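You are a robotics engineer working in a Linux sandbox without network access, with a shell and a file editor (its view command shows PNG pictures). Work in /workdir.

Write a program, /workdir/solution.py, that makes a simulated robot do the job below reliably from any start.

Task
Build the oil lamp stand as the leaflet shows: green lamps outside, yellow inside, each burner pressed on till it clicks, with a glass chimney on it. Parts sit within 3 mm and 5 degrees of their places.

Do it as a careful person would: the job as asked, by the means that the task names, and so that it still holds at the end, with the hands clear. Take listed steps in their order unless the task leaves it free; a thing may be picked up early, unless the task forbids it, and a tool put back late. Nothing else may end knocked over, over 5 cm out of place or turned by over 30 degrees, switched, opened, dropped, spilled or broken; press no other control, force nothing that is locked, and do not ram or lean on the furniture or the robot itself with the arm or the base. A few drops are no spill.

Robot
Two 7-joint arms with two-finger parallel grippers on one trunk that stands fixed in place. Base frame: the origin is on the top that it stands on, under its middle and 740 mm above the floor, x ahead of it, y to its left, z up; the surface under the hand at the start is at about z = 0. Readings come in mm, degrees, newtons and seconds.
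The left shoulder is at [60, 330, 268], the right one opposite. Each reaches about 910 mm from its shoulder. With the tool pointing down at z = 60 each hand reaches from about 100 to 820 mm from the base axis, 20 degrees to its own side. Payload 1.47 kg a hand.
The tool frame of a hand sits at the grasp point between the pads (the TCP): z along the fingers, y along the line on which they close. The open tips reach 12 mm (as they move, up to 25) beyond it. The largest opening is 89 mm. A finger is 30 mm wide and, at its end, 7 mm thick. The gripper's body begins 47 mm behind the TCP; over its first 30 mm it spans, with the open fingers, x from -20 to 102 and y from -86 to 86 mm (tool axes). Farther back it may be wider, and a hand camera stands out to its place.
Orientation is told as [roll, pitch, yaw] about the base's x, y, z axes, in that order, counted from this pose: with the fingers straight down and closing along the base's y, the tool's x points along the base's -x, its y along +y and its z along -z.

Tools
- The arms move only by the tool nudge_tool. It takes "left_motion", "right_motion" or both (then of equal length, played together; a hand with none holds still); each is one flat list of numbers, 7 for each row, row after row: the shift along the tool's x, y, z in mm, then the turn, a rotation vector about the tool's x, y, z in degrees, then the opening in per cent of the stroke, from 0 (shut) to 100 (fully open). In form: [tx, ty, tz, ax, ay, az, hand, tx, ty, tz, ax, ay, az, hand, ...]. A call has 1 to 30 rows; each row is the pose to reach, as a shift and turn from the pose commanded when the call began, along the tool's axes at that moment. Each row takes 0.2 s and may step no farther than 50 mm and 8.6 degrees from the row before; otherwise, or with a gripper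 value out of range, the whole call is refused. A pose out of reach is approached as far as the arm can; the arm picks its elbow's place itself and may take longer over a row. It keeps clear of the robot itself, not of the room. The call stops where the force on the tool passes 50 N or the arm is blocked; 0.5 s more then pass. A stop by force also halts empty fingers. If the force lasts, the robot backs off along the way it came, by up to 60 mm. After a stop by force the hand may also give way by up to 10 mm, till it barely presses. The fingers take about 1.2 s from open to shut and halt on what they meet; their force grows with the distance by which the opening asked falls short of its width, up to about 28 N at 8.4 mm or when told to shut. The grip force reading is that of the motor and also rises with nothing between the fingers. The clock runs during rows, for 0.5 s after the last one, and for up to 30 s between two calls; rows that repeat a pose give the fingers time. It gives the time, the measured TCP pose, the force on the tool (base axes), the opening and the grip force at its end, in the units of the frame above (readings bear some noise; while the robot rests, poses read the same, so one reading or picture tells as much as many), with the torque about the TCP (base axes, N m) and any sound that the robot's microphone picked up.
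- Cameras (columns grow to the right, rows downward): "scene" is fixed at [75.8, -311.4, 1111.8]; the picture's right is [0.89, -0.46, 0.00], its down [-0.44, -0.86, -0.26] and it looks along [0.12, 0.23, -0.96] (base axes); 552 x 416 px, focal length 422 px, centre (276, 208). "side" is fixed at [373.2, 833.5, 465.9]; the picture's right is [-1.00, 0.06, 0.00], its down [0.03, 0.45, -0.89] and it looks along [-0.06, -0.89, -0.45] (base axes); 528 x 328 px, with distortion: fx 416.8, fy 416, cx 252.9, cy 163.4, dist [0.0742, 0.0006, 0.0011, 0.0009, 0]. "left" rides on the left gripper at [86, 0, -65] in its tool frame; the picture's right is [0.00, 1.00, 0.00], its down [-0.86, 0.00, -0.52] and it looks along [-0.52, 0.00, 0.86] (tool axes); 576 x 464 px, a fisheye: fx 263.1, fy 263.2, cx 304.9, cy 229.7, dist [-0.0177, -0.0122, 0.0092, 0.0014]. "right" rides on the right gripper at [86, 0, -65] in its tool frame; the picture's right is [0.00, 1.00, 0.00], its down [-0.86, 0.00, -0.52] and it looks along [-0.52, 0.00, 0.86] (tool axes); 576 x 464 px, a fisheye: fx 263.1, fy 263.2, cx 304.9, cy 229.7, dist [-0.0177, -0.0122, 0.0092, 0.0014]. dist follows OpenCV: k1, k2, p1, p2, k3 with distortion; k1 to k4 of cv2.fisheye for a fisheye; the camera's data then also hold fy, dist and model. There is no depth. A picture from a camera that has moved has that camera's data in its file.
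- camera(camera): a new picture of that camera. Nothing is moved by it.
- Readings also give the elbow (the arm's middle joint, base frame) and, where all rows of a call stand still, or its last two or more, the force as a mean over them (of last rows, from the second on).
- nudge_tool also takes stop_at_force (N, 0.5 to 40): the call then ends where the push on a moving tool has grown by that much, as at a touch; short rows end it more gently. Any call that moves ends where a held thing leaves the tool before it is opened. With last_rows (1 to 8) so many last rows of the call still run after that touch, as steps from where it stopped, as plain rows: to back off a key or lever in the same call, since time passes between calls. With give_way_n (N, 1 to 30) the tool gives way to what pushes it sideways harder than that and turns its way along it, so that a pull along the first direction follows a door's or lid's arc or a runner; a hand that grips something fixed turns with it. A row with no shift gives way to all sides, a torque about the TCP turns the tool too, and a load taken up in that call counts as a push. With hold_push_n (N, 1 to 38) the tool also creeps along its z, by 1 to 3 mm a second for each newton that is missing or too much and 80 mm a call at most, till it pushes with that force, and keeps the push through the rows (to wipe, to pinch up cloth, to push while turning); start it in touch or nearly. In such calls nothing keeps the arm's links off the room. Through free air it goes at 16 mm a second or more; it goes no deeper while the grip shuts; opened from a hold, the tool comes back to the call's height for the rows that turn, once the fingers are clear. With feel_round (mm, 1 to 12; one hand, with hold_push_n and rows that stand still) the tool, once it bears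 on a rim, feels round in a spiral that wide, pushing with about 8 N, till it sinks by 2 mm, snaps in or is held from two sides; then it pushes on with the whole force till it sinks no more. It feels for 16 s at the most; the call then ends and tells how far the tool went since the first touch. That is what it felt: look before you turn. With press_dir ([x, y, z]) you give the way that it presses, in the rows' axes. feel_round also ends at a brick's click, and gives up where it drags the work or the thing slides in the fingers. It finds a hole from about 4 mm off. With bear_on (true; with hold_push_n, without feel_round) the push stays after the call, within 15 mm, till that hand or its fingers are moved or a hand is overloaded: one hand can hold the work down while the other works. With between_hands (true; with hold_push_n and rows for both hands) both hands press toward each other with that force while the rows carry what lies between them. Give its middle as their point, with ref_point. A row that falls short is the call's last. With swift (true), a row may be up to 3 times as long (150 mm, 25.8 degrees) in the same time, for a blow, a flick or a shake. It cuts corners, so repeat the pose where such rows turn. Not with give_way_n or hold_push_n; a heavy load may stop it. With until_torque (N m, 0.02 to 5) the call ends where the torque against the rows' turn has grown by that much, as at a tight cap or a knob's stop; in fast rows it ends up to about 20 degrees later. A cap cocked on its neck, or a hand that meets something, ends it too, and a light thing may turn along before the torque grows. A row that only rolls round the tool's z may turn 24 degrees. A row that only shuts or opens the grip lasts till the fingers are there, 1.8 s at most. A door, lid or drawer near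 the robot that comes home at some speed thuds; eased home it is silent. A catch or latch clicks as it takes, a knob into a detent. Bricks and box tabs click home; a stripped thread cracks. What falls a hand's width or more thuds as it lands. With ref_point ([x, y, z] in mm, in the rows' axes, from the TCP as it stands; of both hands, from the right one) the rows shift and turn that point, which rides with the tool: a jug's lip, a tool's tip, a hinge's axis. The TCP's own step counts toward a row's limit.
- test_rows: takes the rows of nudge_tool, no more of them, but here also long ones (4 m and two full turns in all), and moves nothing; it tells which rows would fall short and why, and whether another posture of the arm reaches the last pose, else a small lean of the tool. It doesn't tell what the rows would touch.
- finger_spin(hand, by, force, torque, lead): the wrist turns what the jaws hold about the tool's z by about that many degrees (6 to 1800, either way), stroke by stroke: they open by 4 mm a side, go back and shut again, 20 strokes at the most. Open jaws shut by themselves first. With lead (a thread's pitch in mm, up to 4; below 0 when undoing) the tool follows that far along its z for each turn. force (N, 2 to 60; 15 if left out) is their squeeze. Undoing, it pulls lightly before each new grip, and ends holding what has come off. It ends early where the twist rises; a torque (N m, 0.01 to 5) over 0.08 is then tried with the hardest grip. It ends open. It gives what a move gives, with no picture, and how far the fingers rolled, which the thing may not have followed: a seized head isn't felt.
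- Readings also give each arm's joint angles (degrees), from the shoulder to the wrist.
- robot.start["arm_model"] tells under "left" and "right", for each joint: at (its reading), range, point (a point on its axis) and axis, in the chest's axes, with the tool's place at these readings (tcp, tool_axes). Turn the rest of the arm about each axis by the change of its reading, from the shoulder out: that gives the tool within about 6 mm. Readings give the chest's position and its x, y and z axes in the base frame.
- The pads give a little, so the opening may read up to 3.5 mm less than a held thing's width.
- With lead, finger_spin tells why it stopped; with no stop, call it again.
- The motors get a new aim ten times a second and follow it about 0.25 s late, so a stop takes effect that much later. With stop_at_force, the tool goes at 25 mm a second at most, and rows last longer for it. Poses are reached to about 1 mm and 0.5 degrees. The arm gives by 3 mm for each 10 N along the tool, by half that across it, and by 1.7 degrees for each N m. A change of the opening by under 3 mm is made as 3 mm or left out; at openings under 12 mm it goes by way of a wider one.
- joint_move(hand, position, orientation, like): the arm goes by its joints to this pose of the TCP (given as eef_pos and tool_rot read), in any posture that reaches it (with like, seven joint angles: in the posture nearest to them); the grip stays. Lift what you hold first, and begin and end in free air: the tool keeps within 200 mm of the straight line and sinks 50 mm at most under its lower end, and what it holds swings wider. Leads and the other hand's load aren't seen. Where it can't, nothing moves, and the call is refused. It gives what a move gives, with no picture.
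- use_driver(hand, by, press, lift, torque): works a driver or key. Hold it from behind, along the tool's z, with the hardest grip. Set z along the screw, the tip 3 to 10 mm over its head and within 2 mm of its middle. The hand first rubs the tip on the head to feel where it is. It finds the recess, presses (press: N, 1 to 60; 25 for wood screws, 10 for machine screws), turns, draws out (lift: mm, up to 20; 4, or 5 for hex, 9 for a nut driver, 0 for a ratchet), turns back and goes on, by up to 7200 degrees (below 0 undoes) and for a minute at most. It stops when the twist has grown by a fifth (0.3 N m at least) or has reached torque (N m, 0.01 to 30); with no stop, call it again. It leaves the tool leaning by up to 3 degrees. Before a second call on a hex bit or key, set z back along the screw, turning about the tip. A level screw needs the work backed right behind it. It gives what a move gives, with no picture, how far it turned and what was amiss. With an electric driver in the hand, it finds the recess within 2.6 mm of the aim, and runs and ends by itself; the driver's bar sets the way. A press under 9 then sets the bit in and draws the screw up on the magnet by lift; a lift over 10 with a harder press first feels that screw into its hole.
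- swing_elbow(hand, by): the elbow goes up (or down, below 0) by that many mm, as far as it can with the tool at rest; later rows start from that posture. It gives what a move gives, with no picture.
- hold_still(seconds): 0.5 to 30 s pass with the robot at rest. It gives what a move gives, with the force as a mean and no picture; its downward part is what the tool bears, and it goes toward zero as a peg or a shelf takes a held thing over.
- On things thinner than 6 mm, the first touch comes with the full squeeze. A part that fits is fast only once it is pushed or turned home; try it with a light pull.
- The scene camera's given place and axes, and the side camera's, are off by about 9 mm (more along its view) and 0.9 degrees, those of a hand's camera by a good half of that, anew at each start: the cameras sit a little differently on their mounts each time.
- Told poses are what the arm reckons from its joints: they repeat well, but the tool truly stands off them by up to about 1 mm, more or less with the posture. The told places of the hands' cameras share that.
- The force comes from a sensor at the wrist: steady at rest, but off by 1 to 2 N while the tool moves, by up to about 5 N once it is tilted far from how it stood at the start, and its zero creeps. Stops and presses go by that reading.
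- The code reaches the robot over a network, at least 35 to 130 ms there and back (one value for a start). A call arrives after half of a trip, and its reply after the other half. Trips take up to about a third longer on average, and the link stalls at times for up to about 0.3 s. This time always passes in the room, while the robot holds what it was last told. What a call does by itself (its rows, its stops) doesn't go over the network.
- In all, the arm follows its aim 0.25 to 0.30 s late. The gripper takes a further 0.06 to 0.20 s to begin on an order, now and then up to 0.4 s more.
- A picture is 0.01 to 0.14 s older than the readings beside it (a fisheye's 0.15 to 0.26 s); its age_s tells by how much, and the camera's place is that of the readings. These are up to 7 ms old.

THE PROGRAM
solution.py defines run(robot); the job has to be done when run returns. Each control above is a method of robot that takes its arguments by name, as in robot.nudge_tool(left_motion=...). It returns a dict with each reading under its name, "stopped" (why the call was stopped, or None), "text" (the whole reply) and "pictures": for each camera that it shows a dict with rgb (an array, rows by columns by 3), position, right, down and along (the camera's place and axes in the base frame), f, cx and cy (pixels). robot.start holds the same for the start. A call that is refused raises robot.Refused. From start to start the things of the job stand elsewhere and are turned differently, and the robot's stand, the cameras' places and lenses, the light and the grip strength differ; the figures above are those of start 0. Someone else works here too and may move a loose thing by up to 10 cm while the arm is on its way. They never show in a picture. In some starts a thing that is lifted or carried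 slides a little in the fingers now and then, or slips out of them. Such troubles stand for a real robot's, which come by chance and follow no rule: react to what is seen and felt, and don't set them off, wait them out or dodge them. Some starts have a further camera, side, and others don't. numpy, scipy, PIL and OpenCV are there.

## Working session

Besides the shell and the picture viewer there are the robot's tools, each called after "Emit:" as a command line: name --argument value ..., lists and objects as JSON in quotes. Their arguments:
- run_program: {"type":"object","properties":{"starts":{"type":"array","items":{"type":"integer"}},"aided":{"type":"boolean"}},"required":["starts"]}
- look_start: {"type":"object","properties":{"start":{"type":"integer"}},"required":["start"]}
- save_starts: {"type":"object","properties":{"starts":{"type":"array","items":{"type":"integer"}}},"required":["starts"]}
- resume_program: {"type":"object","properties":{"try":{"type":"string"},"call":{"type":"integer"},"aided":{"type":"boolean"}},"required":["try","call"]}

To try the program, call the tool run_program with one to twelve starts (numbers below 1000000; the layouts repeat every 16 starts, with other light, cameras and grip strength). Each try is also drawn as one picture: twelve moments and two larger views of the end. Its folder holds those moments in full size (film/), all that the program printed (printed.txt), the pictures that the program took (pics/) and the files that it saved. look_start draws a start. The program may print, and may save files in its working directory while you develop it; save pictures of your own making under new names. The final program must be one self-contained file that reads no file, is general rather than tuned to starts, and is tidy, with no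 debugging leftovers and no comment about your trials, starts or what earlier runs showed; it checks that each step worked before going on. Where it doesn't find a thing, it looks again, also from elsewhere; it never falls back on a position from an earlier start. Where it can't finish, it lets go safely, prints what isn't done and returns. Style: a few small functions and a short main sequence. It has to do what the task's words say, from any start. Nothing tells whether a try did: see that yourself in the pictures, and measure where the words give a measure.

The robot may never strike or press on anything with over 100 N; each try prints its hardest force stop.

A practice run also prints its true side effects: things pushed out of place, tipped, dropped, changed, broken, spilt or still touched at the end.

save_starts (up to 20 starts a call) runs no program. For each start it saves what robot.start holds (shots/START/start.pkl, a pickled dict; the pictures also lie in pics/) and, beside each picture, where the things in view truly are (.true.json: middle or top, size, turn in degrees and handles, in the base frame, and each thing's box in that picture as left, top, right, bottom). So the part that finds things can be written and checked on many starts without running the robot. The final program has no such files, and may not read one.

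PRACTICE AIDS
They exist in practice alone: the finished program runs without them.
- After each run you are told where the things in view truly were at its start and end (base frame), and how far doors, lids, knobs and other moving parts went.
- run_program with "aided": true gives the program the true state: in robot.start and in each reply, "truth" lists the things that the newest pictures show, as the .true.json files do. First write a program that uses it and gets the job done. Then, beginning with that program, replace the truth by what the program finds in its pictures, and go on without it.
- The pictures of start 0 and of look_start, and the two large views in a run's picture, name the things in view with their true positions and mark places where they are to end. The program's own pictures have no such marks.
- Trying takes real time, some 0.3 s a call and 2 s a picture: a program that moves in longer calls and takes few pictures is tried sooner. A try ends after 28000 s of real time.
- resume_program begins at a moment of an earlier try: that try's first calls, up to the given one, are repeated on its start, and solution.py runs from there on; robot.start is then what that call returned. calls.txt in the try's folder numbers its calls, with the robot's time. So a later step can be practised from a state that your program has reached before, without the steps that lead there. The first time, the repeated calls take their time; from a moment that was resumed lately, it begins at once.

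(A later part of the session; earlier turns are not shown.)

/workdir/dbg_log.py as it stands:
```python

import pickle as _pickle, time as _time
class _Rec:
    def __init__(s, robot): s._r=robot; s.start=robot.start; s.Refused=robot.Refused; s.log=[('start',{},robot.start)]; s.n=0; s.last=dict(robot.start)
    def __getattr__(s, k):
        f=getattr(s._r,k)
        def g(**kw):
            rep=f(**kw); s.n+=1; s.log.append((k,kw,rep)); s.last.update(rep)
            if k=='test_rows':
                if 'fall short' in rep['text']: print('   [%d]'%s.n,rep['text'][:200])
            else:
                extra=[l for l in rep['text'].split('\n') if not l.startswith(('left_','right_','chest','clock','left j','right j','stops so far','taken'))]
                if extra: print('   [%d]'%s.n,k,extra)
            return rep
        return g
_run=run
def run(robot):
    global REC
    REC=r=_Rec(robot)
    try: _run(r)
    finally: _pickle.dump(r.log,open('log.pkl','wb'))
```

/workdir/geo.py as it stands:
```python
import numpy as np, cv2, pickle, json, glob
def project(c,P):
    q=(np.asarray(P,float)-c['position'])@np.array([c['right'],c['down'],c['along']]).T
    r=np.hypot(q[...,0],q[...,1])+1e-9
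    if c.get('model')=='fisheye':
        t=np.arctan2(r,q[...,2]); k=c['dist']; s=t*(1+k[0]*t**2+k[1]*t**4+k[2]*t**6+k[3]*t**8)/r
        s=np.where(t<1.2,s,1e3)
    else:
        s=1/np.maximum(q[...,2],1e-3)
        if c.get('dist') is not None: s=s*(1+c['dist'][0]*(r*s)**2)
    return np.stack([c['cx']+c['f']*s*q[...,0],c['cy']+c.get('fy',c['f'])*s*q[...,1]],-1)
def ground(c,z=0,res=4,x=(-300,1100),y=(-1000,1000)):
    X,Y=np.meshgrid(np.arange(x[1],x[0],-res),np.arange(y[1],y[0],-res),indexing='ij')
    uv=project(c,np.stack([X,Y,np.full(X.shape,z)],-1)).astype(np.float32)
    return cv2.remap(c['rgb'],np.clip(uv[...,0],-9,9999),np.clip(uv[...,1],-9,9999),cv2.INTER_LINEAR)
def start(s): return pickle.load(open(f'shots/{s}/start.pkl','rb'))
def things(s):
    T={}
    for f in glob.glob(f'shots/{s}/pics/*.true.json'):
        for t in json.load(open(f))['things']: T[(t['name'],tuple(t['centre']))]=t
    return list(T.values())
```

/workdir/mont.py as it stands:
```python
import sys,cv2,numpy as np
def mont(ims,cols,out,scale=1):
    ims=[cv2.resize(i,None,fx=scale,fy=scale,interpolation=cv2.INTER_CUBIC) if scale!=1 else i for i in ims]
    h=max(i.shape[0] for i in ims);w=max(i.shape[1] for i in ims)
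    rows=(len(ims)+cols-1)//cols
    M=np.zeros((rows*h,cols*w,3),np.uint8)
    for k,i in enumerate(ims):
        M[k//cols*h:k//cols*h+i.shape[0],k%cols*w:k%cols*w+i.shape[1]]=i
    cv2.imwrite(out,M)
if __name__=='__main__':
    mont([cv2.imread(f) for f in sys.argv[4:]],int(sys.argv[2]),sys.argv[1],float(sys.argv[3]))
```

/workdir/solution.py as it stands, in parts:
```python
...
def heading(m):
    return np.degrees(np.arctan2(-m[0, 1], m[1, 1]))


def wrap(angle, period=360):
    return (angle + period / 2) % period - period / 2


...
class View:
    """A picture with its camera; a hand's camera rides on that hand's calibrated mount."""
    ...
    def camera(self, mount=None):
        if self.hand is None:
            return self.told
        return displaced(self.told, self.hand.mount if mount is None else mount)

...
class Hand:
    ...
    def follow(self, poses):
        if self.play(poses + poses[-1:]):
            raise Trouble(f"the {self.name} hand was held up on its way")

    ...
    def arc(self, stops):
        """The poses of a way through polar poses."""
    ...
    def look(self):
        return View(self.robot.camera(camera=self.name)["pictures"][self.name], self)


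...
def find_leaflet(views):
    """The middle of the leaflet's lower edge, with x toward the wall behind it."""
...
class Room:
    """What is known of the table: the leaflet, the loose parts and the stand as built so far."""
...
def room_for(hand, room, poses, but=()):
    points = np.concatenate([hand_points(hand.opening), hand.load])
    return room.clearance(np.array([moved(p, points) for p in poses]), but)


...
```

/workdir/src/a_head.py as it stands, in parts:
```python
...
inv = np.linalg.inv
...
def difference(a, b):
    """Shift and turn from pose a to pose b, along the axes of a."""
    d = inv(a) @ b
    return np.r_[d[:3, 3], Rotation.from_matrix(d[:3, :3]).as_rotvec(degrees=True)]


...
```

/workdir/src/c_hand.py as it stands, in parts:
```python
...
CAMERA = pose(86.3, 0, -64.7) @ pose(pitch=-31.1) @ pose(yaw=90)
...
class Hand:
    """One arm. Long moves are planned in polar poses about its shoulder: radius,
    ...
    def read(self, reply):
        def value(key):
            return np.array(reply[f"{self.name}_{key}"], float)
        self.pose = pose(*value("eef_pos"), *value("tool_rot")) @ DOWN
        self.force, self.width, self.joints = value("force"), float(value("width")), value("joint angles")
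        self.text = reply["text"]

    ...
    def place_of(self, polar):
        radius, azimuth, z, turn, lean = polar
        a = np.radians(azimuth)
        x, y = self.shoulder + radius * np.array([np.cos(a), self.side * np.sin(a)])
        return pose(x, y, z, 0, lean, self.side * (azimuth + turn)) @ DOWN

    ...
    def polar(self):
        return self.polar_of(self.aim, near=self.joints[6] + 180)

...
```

View /workdir/v/a.png

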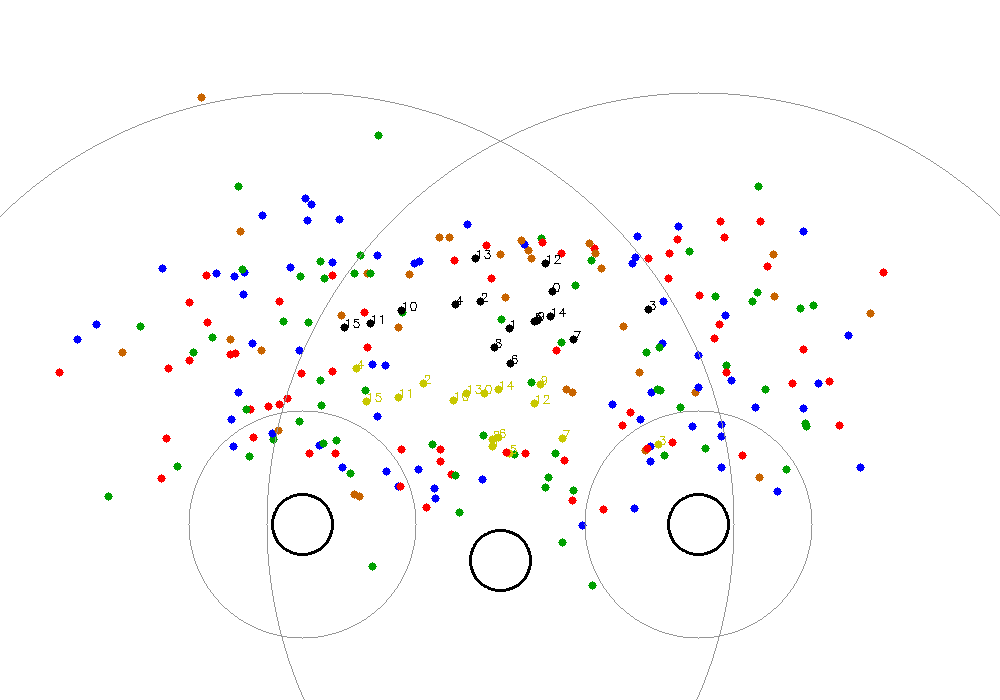

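```bash
cd /workdir && cat > t3.py <<'E'
import geo,numpy as np,glob
exec(''.join(open(f).read() for f in sorted(glob.glob('src/[a-d]_*.py'))))
def fk(am,q):
    M=np.eye(4)
    for p,a,d in zip(am['point'],am['axis'],np.array(q)-am['at']):
        R=Rotation.from_rotvec(np.array(a)*d,degrees=True).as_matrix(); T=np.eye(4); T[:3,:3]=R; T[:3,3]=p-R@p; M=M@T
    T=np.eye(4); T[:3,:3]=np.array(am['tool_axes']).T; T[:3,3]=am['tcp']; T=M@T; T[2,3]+=268; return T
class R: pass
def ik(am,T,q0):
    r=least_squares(lambda q:np.r_[difference(T,fk(am,q))*[1,1,1,5,5,5],0.3*q[2]],q0); return r.x
if __name__=='__main__':
  for s in range(16):
    st=geo.start(s); r=R(); r.start=st
    for n in('left','right'):
        h=Hand(r,n); am=st['arm_model'][n]; p=h.polar(); q=h.joints
        if abs(q[2])<45: continue
        out=[]
        for g in (p,np.array([300,p[1],350,p[3],0]),np.array([230,60,320,90,0])):
            q1=ik(am,h.place_of(g),[-g[1],-20,0,120,0,80,g[3]-180])
            P=np.array([fk(am,q+(q1-q)*t)[:3,3] for t in np.linspace(0,1,30)]); a,b=P[0],P[-1]
            t=np.clip((P-a)@(b-a)/((b-a)@(b-a)+1e-9),0,1); out.append((np.linalg.norm(P-a-t[:,None]*(b-a),axis=1).max().round(),P[:,2].min().round()))
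        print(s,n,p.round(),q.round(),[tuple(map(int,o)) for o in out])
E
python3 t3.py
```

```text
0 right [490.   0. 263.   0.  -0.] [ -68.   65.  109.  103.  -61.  101. -138.] [(171, 114), (135, 164), (123, 168)]
4 left [349.   6. 342.  -6.  -0.] [  73.  -52.  -49.  120.  -36.   98. -148.] [(56, 341), (38, 341), (44, 320)]
6 right [358. -17. 302.  17.  -0.] [  77.  -38.  -46.  126.  -26.   83. -138.] [(27, 302), (15, 302), (69, 302)]
8 left [367.  -3. 270.   3.  -0.] [  61.  -34.  -47.  130.  -25.   76. -154.] [(24, 270), (15, 270), (56, 270)]
9 left [352. -16. 312.  16.  -0.] [  82.  -42.  -47.  125.  -30.   87. -135.] [(35, 312), (17, 312), (65, 312)]
14 right [389. -21. 306.  21.  -0.] [  82.  -30.  -49.  121.  -22.   80. -138.] [(25, 306), (16, 307), (84, 307)]
```

```bash
cd /workdir && cat > t4.py <<'E'
import pickle,sys,numpy as np
L=pickle.load(open(sys.argv[1]+'/log.pkl','rb'))
for l in L:
    if l[0] in('nudge_tool','joint_move'):
        n='left' if 'left_motion' in l[1] or l[1].get('hand')=='left' else 'right'; r=l[2]
        p=np.array(r[n+'_eef_pos'])-[60,330 if n=='left' else -330,0]
        print(l[0][0],n[0],r['clock'],int(np.hypot(*p[:2])),int(np.degrees(np.arctan2(p[1]*(1 if n=='left' else -1),p[0]))),np.round(r[n+'_joint angles']).astype(int),np.round(r[n+'_elbow']).astype(int))
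E
python3 t4.py runs/006_start0 | head -16;  python3 t4.py runs/006_start4
```

```text
n l 6.0 230 60 [-24 -55 -21 140 -17  93 -67] [-142  260  475]
n r 11.8 229 60 [-157   78  146  136  -38  114  -33] [-185 -465  369]
n l 17.4 329 -59 [ 38 -31  17 134   9  76 -99] [-33 384 546]
n l 20.3 520 -45 [ 30   8  16  97  -2  75 -89] [133 271 551]
n l 23.5 519 -14 [ 13   8   2  97   0  75 -90] [150 307 551]
n l 26.6 519 15 [ -4   8 -12  97   2  75 -91] [152 347 550]
n l 29.7 519 45 [-21   9 -26  97   4  75 -93] [137 385 550]
n l 32.9 518 75 [-39  10 -40  97   6  75 -94] [109 413 550]
n l 38.9 339 70 [-49 -29 -17 132  -8  75  78] [-16 267 549]
n l 41.8 339 34 [-32 -27  -3 132  -2  75  72] [-15 287 553]
n l 44.8 340 0 [-14 -28  12 132   6  75  65] [-26 297 551]
n l 47.7 339 -34 [  3 -30  25 132  13  76  57] [-49 314 545]
n l 50.5 339 -64 [ 20 -35  35 132  20  79  51] [-76 346 533]
n l 56.1 230 59 [ -4 -62 -29 139 -26  99 -54] [-180  337  444]
n r 61.6 329 -60 [-74  37 145 133 -21  80 -69] [ 128 -460  527]
n r 64.5 520 -44 [ -80  -16  117   96   15   77 -101] [  88 -219  543]
n l 6.0 230 59 [  1 -65 -31 139 -29 102 -50] [-187  362  432]
n r 12.6 239 60 [-30 -52 -18 140 -14  90 -72] [-120 -245  489]
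n r 14.0 229 59 [-30 -54 -18 141 -14  91 -71] [-126 -240  483]
n l 19.6 330 -59 [ 69 -29  -8 134  -4  75 -86] [ 32 424 549]
n l 22.5 520 -45 [ 60   8 -16  97   2  75 -92] [119 257 550]
n l 25.7 520 -15 [ 46   9 -33  97   6  75 -94] [144 285 550]
n l 28.8 519 15 [ 28  12 -48  97   9  76 -97] [161 321 548]
n l 32.0 519 45 [  8  14 -60  97  13  76 -99] [164 361 545]
n l 35.1 519 74 [ -14   19  -71   97   18   77 -103] [155 405 540]
n l 41.1 339 70 [  28   60 -128  128   44   97   27] [290 252 441]
n l 44.0 340 34 [  55   70 -128  127   49  105   20] [244 137 401]
n l 47.0 339 0 [  83   78 -130  126   54  113   15] [135  58 363]
n l 50.4 340 -34 [ 126   68 -128  127   48  103   22] [-61  97 408]
n l 53.1 339 -64 [ 151   74 -129  127   52  109   17] [-159  164  382]
n l 58.8 229 60 [  92   53 -163  141   13   91 -108] [ 69 126 485]
n r 64.2 329 -59 [  30  -33   24  134   13   77 -103] [ -52 -370  541]
n r 67.2 520 -44 [ 22   9  26  97  -4  75 -87] [ 137 -275  550]
n r 70.5 439 -15 [  5  -8  10 115   1  72 -91] [  71 -320  565]
n r 73.7 279 14 [-10 -40  -4 141  -2  79 -88] [ -85 -307  527]
n r 76.2 239 45 [-26 -50 -13 145 -10  85 -78] [-119 -257  495]
n r 78.8 280 74 [-41 -45 -24 140 -17  82 -71] [ -85 -234  510]
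n r 84.9 259 70 [-81 -45   8 143   6  81  63] [  41 -161  512]
n r 87.6 260 34 [-63 -48  19 143  14  83  54] [  -9 -160  503]
n r 90.4 300 0 [-45 -44  33 137  22  83  47] [ -41 -188  510]
n r 93.3 340 -35 [-28 -44  46 130  30  84  40] [ -80 -212  503]
n r 96.0 339 -65 [ -8 -53  50 130  38  90  33] [-144 -260  473]
n r 101.7 230 59 [-31 -53 -17 140 -14  91 -72] [-124 -239  484]
```

```bash
cd /workdir && cat > ex6.py <<'E'
def jm(hand,q):
    q=np.array(q,float); m=hand.place_of(q)
    like=[-q[1],(q[0]-480)/5,0,205-q[0]/4.8,0,80,q[3]-180]
    try:
        r=hand.robot.joint_move(hand=hand.name,position=[float(v) for v in m[:3,3]],orientation=[0,float(q[4]),float(wrap(heading(m)))],like=[float(v) for v in like])
        hand.read(r); hand.aim=hand.pose
        print(hand.name,q,r['clock'],hand.joints.round(),difference(m,hand.pose).round(1)); return True
    except hand.robot.Refused as e: print(hand.name,q,'REFUSED',e)
def run(robot):
    hands=[Hand(robot,n) for n in ('left','right')]
    views=[View(robot.start['pictures']['scene'])]+[View(robot.start['pictures'][h.name],h) for h in hands]
    score,leaflet=find_leaflet(views); print(score,leaflet[:2,3],heading(leaflet))
    room=Room(hands,leaflet)
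    for h in hands:
        p=h.polar(); h.follow(h.arc([p,[p[0],p[1],340,p[3],0],[300,p[1],340,p[3],0]]))
        jm(h,(230,60,340,90,0))
    robot.camera(camera='scene')
    for hand in hands:
        spots = [(340, 60, 290, 90, 0)] + [(520, azimuth, 290, 90, 0) for azimuth in (45,15,-15,-45)]+[(330, -60, 290, 90, 0)]
        spots += [(340, azimuth, 290, 250, 0) for azimuth in (-65,-35,0,35,70)]
        for spot in map(np.array, spots):
            while spot[0] > 240 and room_for(hand, room, [hand.place_of(spot)])[0] < 30: spot[0] -= 40
            if jm(hand,spot): hand.look()
        jm(hand,(230,60,340,90,0))
E
cat src/*.py ex6.py dbg_log.py > solution.py
```

```text
(no output)
```

Emit:
run_program --starts '[16]'

```text
start 16: the program ran to its end; ended at 66 s after 51 calls; force stops 0; side effects: none; picture: runs/007_start16/film.png
truly, at the start (base frame, mm): stand foot middle [448.0, -87.0, 30.0], turned -68.0 degrees; bamboo post middle [349.0, 397.0, 44.0], turned 100.0 degrees; bamboo post middle [279.0, -325.0, 44.0], turned -121.0 degrees; bamboo rail middle [277.0, 26.0, 8.0], turned -91.0 degrees; lamp tank middle [151.0, -477.0, 29.0], turned 70.0 degrees; lamp chimney middle [255.0, -426.0, 28.0], turned -115.0 degrees; lamp tank middle [145.0, 249.0, 29.0], turned -102.0 degrees; lamp chimney middle [507.0, 205.0, 28.0], turned 27.0 degrees; lamp tank middle [431.0, -421.0, 29.0], turned 63.0 degrees; lamp chimney middle [119.0, 109.0, 28.0], turned -103.0 degrees; lamp tank middle [201.0, 378.0, 29.0], turned -53.0 degrees; lamp chimney middle [155.0, -369.0, 28.0], turned 138.0 degrees; wick burner middle [412.0, 226.0, 17.0], turned -140.0 degrees; wick burner middle [246.0, -217.0, 17.0], turned 60.0 degrees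; wick burner middle [314.0, 280.0, 17.0], turned 124.0 degrees; wick burner middle [298.0, -549.0, 17.0], turned 24.0 degrees
truly, at the end (base frame, mm): stand foot middle [448.0, -87.0, 30.0], turned -68.0 degrees; bamboo post middle [349.0, 397.0, 44.0], turned 100.0 degrees; bamboo post middle [279.0, -325.0, 44.0], turned -121.0 degrees; bamboo rail middle [277.0, 26.0, 8.0], turned -91.0 degrees; lamp tank middle [151.0, -477.0, 29.0], turned 70.0 degrees; lamp chimney middle [255.0, -426.0, 28.0], turned -115.0 degrees; lamp tank middle [145.0, 249.0, 29.0], turned -102.0 degrees; lamp chimney middle [507.0, 205.0, 28.0], turned 27.0 degrees; lamp tank middle [431.0, -421.0, 29.0], turned 63.0 degrees; lamp chimney middle [119.0, 109.0, 28.0], turned -103.0 degrees; lamp tank middle [201.0, 378.0, 29.0], turned -53.0 degrees; lamp chimney middle [155.0, -369.0, 28.0], turned 138.0 degrees; wick burner middle [412.0, 226.0, 17.0], turned -140.0 degrees; wick burner middle [246.0, -217.0, 17.0], turned 60.0 degrees; wick burner middle [314.0, 280.0, 17.0], turned 124.0 degrees; wick burner middle [298.0, -549.0, 17.0], turned 24.0 degrees
.  -2.  75. -88.] [ 0.  -0.5 -0.2 -0.2  0.   0. ]
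left [520.  45. 290.  90.   0.] 15.1 [-46.   8.   1.  97.   0.  75. -90.] [-1.2  1.1 -0.5 -0.1  0.1 -0.1]
left [520.  15. 290.  90.   0.] 17.3 [-19.   8.   4.  97.  -0.  75. -90.] [-1.1  0.4 -0.3 -0.2 -0.  -0. ]
left [520. -15. 290.  90.   0.] 19.5 [ 11.   8.   4.  97.  -1.  75. -90.] [-1.1  0.4  0.2  0.1 -0.  -0.2]
left [520. -45. 290.  90.   0.] 21.0 [ 44.   8.   1.  97.   0.  75. -90.] [-0.4  0.9 -0.1 -0.1  0.1  0. ]
left [330. -60. 290.  90.   0.] 22.7 [ 59. -29.   1. 134.   0.  75. -90.] [-0.7  0.5 -0.2 -0.   0.  -0. ]
left [340. -65. 290. 250.   0.] 27.5 [ 61. -27.   3. 132.   2.  75.  69.] [ 0.6  0.  -0.2 -0.   0.  -0.1]
left [340. -35. 290. 250.   0.] 29.7 [ 32. -27.   2. 132.   1.  75.  69.] [-0.5  0.4  0.1 -0.1 -0.   0.2]
left [340.   0. 290. 250.   0.] 31.3 [ -5. -27.   4. 132.   2.  75.  68.] [-0.2  0.1  0.4  0.   0.   0.1]
left [340.  35. 290. 250.   0.] 33.5 [-35. -27.  -0. 132.  -0.  75.  70.] [-1.5  0.5 -0.1  0.1 -0.  -0.1]
left [340.  70. 290. 250.   0.] 35.0 [-69. -28.  -1. 133.  -0.  75.  70.] [-0.6 -1.  -0.1 -0.2 -0.1 -0. ]
left [230.  60. 340.  90.   0.] 39.7 [-53. -49.  -4. 137.  -3.  92. -86.] [ 0.9 -0.1  0.   0.1 -0.2  0.1]
right [340.  60. 290.  90.   0.] 40.9 [-55. -27.  -4. 132.  -2.  75. -88.] [-0.3 -0.5  0.6  0.2 -0.  -0.1]
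right [520.  45. 290.  90.   0.] 43.2 [-46.   8.   1.  97.  -0.  75. -90.] [-1.1  0.2  0.2 -0.2 -0.1 -0. ]
right [520.  15. 290.  90.   0.] 44.6 [-21.   8.   6.  97.  -1.  75. -89.] [ 0.2 -1.1  0.4  0.1 -0.2  0. ]
right [520. -15. 290.  90.   0.] 46.1 [ 12.   8.   4.  97.  -1.  75. -89.] [ 1.2 -0.8 -0.5  0.1 -0.4  0. ]
right [520. -45. 290.  90.   0.] 47.7 [ 42.   8.   3.  98.  -0.  75. -90.] [ 0.8 -1.4  0.  -0.1 -0.1 -0.1]
right [330. -60. 290.  90.   0.] 49.3 [ 59. -30.   1. 134.   0.  75. -90.] [ 0.8 -1.   0.6 -0.3  0.  -0.1]
right [340. -65. 290. 250.   0.] 54.0 [ 60. -27.   4. 132.   2.  75.  68.] [ 0.3  0.4  0.8 -0.2  0.  -0.1]
right [340. -35. 290. 250.   0.] 55.5 [ 32. -27.   2. 133.   1.  74.  69.] [ 0.6 -0.   0.7  0.1 -0.  -0.1]
right [340.   0. 290. 250.   0.] 57.8 [ -5. -27.   4. 132.   2.  75.  68.] [-0.3 -0.4 -0.2  0.1 -0.  -0.3]
right [340.  35. 290. 250.   0.] 59.4 [-34. -27.  -0. 132.  -0.  75.  70.] [-0.6 -0.   0.3  0.   0.   0. ]
right [340.  70. 290. 250.   0.] 60.9 [-69. -27.  -1. 132.  -0.  75.  71.] [ 0.3  0.6  0.5 -0.1 -0.2  0.3]
right [230.  60. 340.  90.   0.] 65.6 [-53. -49.  -4. 138.  -3.  92. -86.] [ 0.2  0.1  0.2 -0.2  0.1  0.2]
```

```bash
cd /workdir && head -c 1500 runs/007_start16/printed.txt; cat > t5.py <<'E'
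import pickle,numpy as np,glob
exec(''.join(open(f).read() for f in sorted(glob.glob('src/[a-d]_*.py'))))
L=pickle.load(open('runs/007_start16/log.pkl','rb'))
for a,b,c in zip(L,L[1:],L[2:]):
    if a[0]=='joint_move' and b[0]=='camera' and b[1]['camera']!='scene':
        n=a[1]['hand']; p=b[2]['pictures'][n]; T=np.eye(4); T[:3]=np.array([p[k] for k in ("right","down","along","position")]).T
        T=T@inv(CAMERA); print(n,(T[:3,3]-a[2][n+'_eef_pos']).round(1),(np.array(a[2][n+'_eef_pos'])-a[1]['position']).round(1), (np.array(c[2][n+'_eef_pos'])).round(1) if c[1].get('hand')!=n else '',p.get('age_s'))
print([l for l in L if l[0]=='joint_move'][1][2]['text'])
E
python3 t5.py
```

```text
0.92971534 [600. -52.] -0.0
left [230.  60. 340.  90.   0.] 4.5 [-53. -49.  -4. 137.  -3.  92. -86.] [ 0.3  0.4 -0.5  0.   0.   0.1]
right [230.  60. 340.  90.   0.] 11.4 [-53. -49.  -4. 137.  -3.  92. -86.] [-0.4  0.3  0.  -0.2  0.2  0. ]
left [340.  60. 290.  90.   0.] 12.8 [-55. -27.  -4. 132.  -2.  75. -88.] [ 0.  -0.5 -0.2 -0.2  0.   0. ]
left [520.  45. 290.  90.   0.] 15.1 [-46.   8.   1.  97.   0.  75. -90.] [-1.2  1.1 -0.5 -0.1  0.1 -0.1]
left [520.  15. 290.  90.   0.] 17.3 [-19.   8.   4.  97.  -0.  75. -90.] [-1.1  0.4 -0.3 -0.2 -0.  -0. ]
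left [520. -15. 290.  90.   0.] 19.5 [ 11.   8.   4.  97.  -1.  75. -90.] [-1.1  0.4  0.2  0.1 -0.  -0.2]
left [520. -45. 290.  90.   0.] 21.0 [ 44.   8.   1.  97.   0.  75. -90.] [-0.4  0.9 -0.1 -0.1  0.1  0. ]
left [330. -60. 290.  90.   0.] 22.7 [ 59. -29.   1. 134.   0.  75. -90.] [-0.7  0.5 -0.2 -0.   0.  -0. ]
left [340. -65. 290. 250.   0.] 27.5 [ 61. -27.   3. 132.   2.  75.  69.] [ 0.6  0.  -0.2 -0.   0.  -0.1]
left [340. -35. 290. 250.   0.] 29.7 [ 32. -27.   2. 132.   1.  75.  69.] [-0.5  0.4  0.1 -0.1 -0.   0.2]
left [340.   0. 290. 250.   0.] 31.3 [ -5. -27.   4. 132.   2.  75.  68.] [-0.2  0.1  0.4  0.   0.   0.1]
left [340.  35. 290. 250.   0.] 33.5 [-35. -27.  -0. 132.  -0.  75.  70.] [-1.5  0.5 -0.1  0.1 -0.  -0.1]
left [340.  70. 290. 250.   0.] 35.0 [-69. -28.  -1. 133.  -0.  75.  70.] [-0.6 -1.  -0.1 -0.2 -0.1 -0. ]
left [230.  60. 340.  90.   0.] 39.7 [-53. -49.  -4. 137.  -3.  92. -86.] [ 0.9 -0.1  0.   0.1left [ 2.  -0.   0.3] [0.3 0.5 0.2]  0.218
left [1.7 0.3 0.5] [-1.6  0.1  0.5]  0.22
left [1.8 0.1 0.2] [-0.7  0.9  0.3]  0.204
left [ 1.9 -0.3  0.4] [-0.1  1.2 -0.2]  0.209
left [ 1.6 -0.4  0.7] [-0.4  0.9  0.1]  0.196
left [1.8 0.1 0.7] [0.3 0.8 0.2]  0.198
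left [ 1.8 -0.1  0.1] [0.6 0.  0.2]  0.217
left [ 1.9 -0.3  0.2] [-0.2 -0.6 -0.1]  0.212
left [1.5 0.  0.5] [ 0.  -0.2 -0.4]  0.209
left [1.6 0.  0.7] [ 0.9 -1.3  0.1]  0.19
left [ 1.7 -0.1  0.4] [-0.2 -1.1  0.1]  0.197
right [ 0.5  0.2 -0.1] [-0.5  0.2 -0.6]  0.251
right [-0.1  0.1 -0.1] [-0.6 -0.9 -0.2]  0.252
right [ 0.2 -0.   0. ] [-1.   0.5 -0.4]  0.226
right [ 0.3 -0.3 -0.1] [-1.1  0.9  0.5]  0.252
right [ 0.4 -0.4 -0.4] [-1.6 -0.4  0. ]  0.232
right [ 0.4 -0.1  0. ] [-1.2 -0.5 -0.6]  0.241
right [0.3 0.  0.2] [ 0.3 -0.4 -0.8]  0.227
right [0.1 0.2 0. ] [ 0.5 -0.3 -0.7]  0.244
right [-0.1  0.  -0.1] [0.3 0.4 0.2]  0.242
right [0.3 0.2 0.2] [ 0.2  0.6 -0.3]  0.228
right [0.3 0.3 0. ] [-0.6  0.3 -0.5]  0.244
clock: 11.4
left_eef_pos: [175.0, 529.1, 340.3]
left_tool_rot: [0.0, 0.0, 150.0]
left_force: [-0.2, 0.0, 0.1]
left_ft_torque: [0.02, -0.04, 0.0]
left_width: 88.7
left_grasp_force: 0.0
left_joint angles: [-53.3, -49.0, -3.9, 137.3, -2.9, 91.7, -86.0]
left_elbow: [-54.9, 181.9, 500.1]
right_eef_pos: [174.8, -529.7, 340.0]
right_tool_rot: [0.2, 0.2, -150.0]
right_force: [0.1, 0.2, 0.1]
right_ft_torque: [-0.02, 0.02, 0.0]
right_width: 88.7
right_grasp_force: 0.2
right_joint angles: [-53.4, -49.2, -4.0, 137.4, -2.9, 91.5, -86.1]
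right_elbow: [-55.1, -181.9, 499.2]
chest position: [-0.2, -0.1, 268.0]
chest axes: [[1.0, -0.0001, 0.0], [0.0001, 1.0, 0.0], [0.0, 0.0, 1.0]]
```

```bash
cd /workdir && cat cal1.py cal2.py | head -70; cat > t6.py <<'E'
import pickle,cv2,numpy as np
from mont import mont
L=pickle.load(open('runs/005_start4/log.pkl','rb'))
print([(i,l[0],l[1]) for i,l in enumerate(L)])
V=[l for l in L if l[0] in('chim','burner')]
mont([l[2]['rgb'][60:420,130:480,::-1].copy() for l in V],5,'v/a.png',1)
E
python3 t6.py
```

```text
from fitlib import *
L=pickle.load(open('runs/005_start4/log.pkl','rb'))
V=[l[2] for l in L if l[0]=='rail']
def rail(p):
    x,y,a,h1,h2,h3,R,r,hl,hw=p
    P,T=cat([circle(u,0,16,R,32) for u in(-h2,-h1,h1,h2)]+[circle(u,0,16,r,16) for u in(-h3,h3)]+[line((hl,-hw,16),(-hl,-hw,16),30),line((-hl,hw,16),(hl,hw,16),30),line((hl,hw,16),(hl,-hw,16),6),line((-hl,-hw,16),(-hl,hw,16),6)])
    M=Rot.from_euler('z',a,degrees=True).as_matrix()
    return P@M.T+[x,y,0],T@M.T
x=np.r_[319,239,49,39,117,172,18,7.5,195,28,np.zeros(6)]
for reach in (10,8,5,3,2,2):
    E=[edges(corrected(c,x[10:]),*rail(x[:10]),reach,(-.5,-.7,.2)) for c in V]
    def res(x):
        P=rail(x[:10])[0]
        return np.concatenate([(((project(corrected(c,x[10:]),P)-e[0])*e[1]).sum(1))[e[2]>10] for c,e in zip(V,E)])
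    r=least_squares(res,x,loss='cauchy',f_scale=reach/6); x=r.x
    print(reach,len(r.fun),np.median(abs(r.fun)).round(3),x.round(2).tolist())
print(np.sqrt(np.diag(np.linalg.inv(r.jac.T@r.jac))).round(3)*0.2)
np.save('m5.npy',x[10:])
for c,e in zip(V,E):
    P=rail(x[:10])[0]
    def res(d): return (((project(corrected(c,x[10:]),P+d)-e[0])*e[1]).sum(1))[e[2]>10]
    r=least_squares(res,np.zeros(3),loss='cauchy',f_scale=.3); print(r.x.round(2),np.median(abs(r.fun)).round(3))
cv2.imwrite('v/a.png',draw(corrected(V[3],x[10:]),rail(x[:10])[0]))
from fitlib import *
from mont import mont
L=pickle.load(open('runs/005_start4/log.pkl','rb'))
V=[fix(l) for l in L if l[0]=='rail']+[fix(L[-1])]
def rail(p):
    x,y,a=p; h1,h2,h3,R,r,hl,hw=39,117,172,18.75,7.4,195,28
    P,T=cat([circle(u,0,16,R,32) for u in(-h2,-h1,h1,h2)]+[circle(u,0,16,r,16) for u in(-h3,h3)]+[line((hl,-hw,16),(-hl,-hw,16),30),line((-hl,hw,16),(hl,hw,16),30),line((hl,hw,16),(hl,-hw,16),6),line((-hl,-hw,16),(-hl,hw,16),6)])
    M=Rot.from_euler('z',a,degrees=True).as_matrix()
    return P@M.T+[x,y,0],T@M.T
x=np.r_[319,239,49,np.zeros(6)]
for reach in (10,8,5,3,2,2):
    E=[edges(corrected(c,x[3:]),*rail(x[:3]),reach,(-.5,-.7,.2)) for c in V]
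    def res(x):
        P=rail(x[:3])[0]
        return np.concatenate([(((project(corrected(c,x[3:]),P)-e[0])*e[1]).sum(1))[e[2]>10] for c,e in zip(V,E)])
    r=least_squares(res,x,loss='cauchy',f_scale=reach/6); x=r.x
print(reach,len(r.fun),np.median(abs(r.fun)).round(3),x.round(2).tolist())
m=x[3:]; np.save('m5.npy',m)
ims=[]
for name,px,py in (('post',771,498),('tank',708,202),('chim',479,426),('burner',430,517)):
    c=corrected([fix(l) for l in L if l[0]==name][2],m)
    d=np.array([px,py])-c['position'][:2]; print(name,np.linalg.norm(d),c['position'][2]); d/=np.linalg.norm(d)
    Z,U=np.meshgrid(np.arange(95,-15,-1/8),np.arange(-30,30,1/8),indexing='ij')
    im=sample(c['rgb'],project(c,np.stack([px+U*d[1],py-U*d[0],Z],-1)))[:,:,::-1].copy()
    for z in range(0,95,5): cv2.line(im,(0,(95-z)*8),(20 if z%10==0 else 8,(95-z)*8),(0,0,255),1); 
    for z in range(0,95,10): cv2.putText(im,str(z),(22,(95-z)*8+4),0,.4,(0,0,255))
    ims.append(im)
mont(ims,4,'v/a.png')
[(0, 'rail', 'left'), (1, 'rail', 'left'), (2, 'rail', 'left'), (3, 'rail', 'left'), (4, 'rail', 'left'), (5, 'rail', 'left'), (6, 'rail', 'left'), (7, 'post', 'left'), (8, 'post', 'left'), (9, 'post', 'left'), (10, 'post', 'left'), (11, 'tank', 'left'), (12, 'tank', 'left'), (13, 'tank', 'left'), (14, 'tank', 'left'), (15, 'chim', 'left'), (16, 'chim', 'left'), (17, 'chim', 'left'), (18, 'chim', 'left'), (19, 'burner', 'left'), (20, 'burner', 'left'), (21, 'burner', 'left'), (22, 'burner', 'left'), (23, 'peg', 'left'), (24, 'peg', 'left'), (25, 'peg', 'left'), (26, 'fingers', 'left'), (27, 'fingers', 'left'), (28, 'fingers', 'left'), (29, 'fingers', 'left')]
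```

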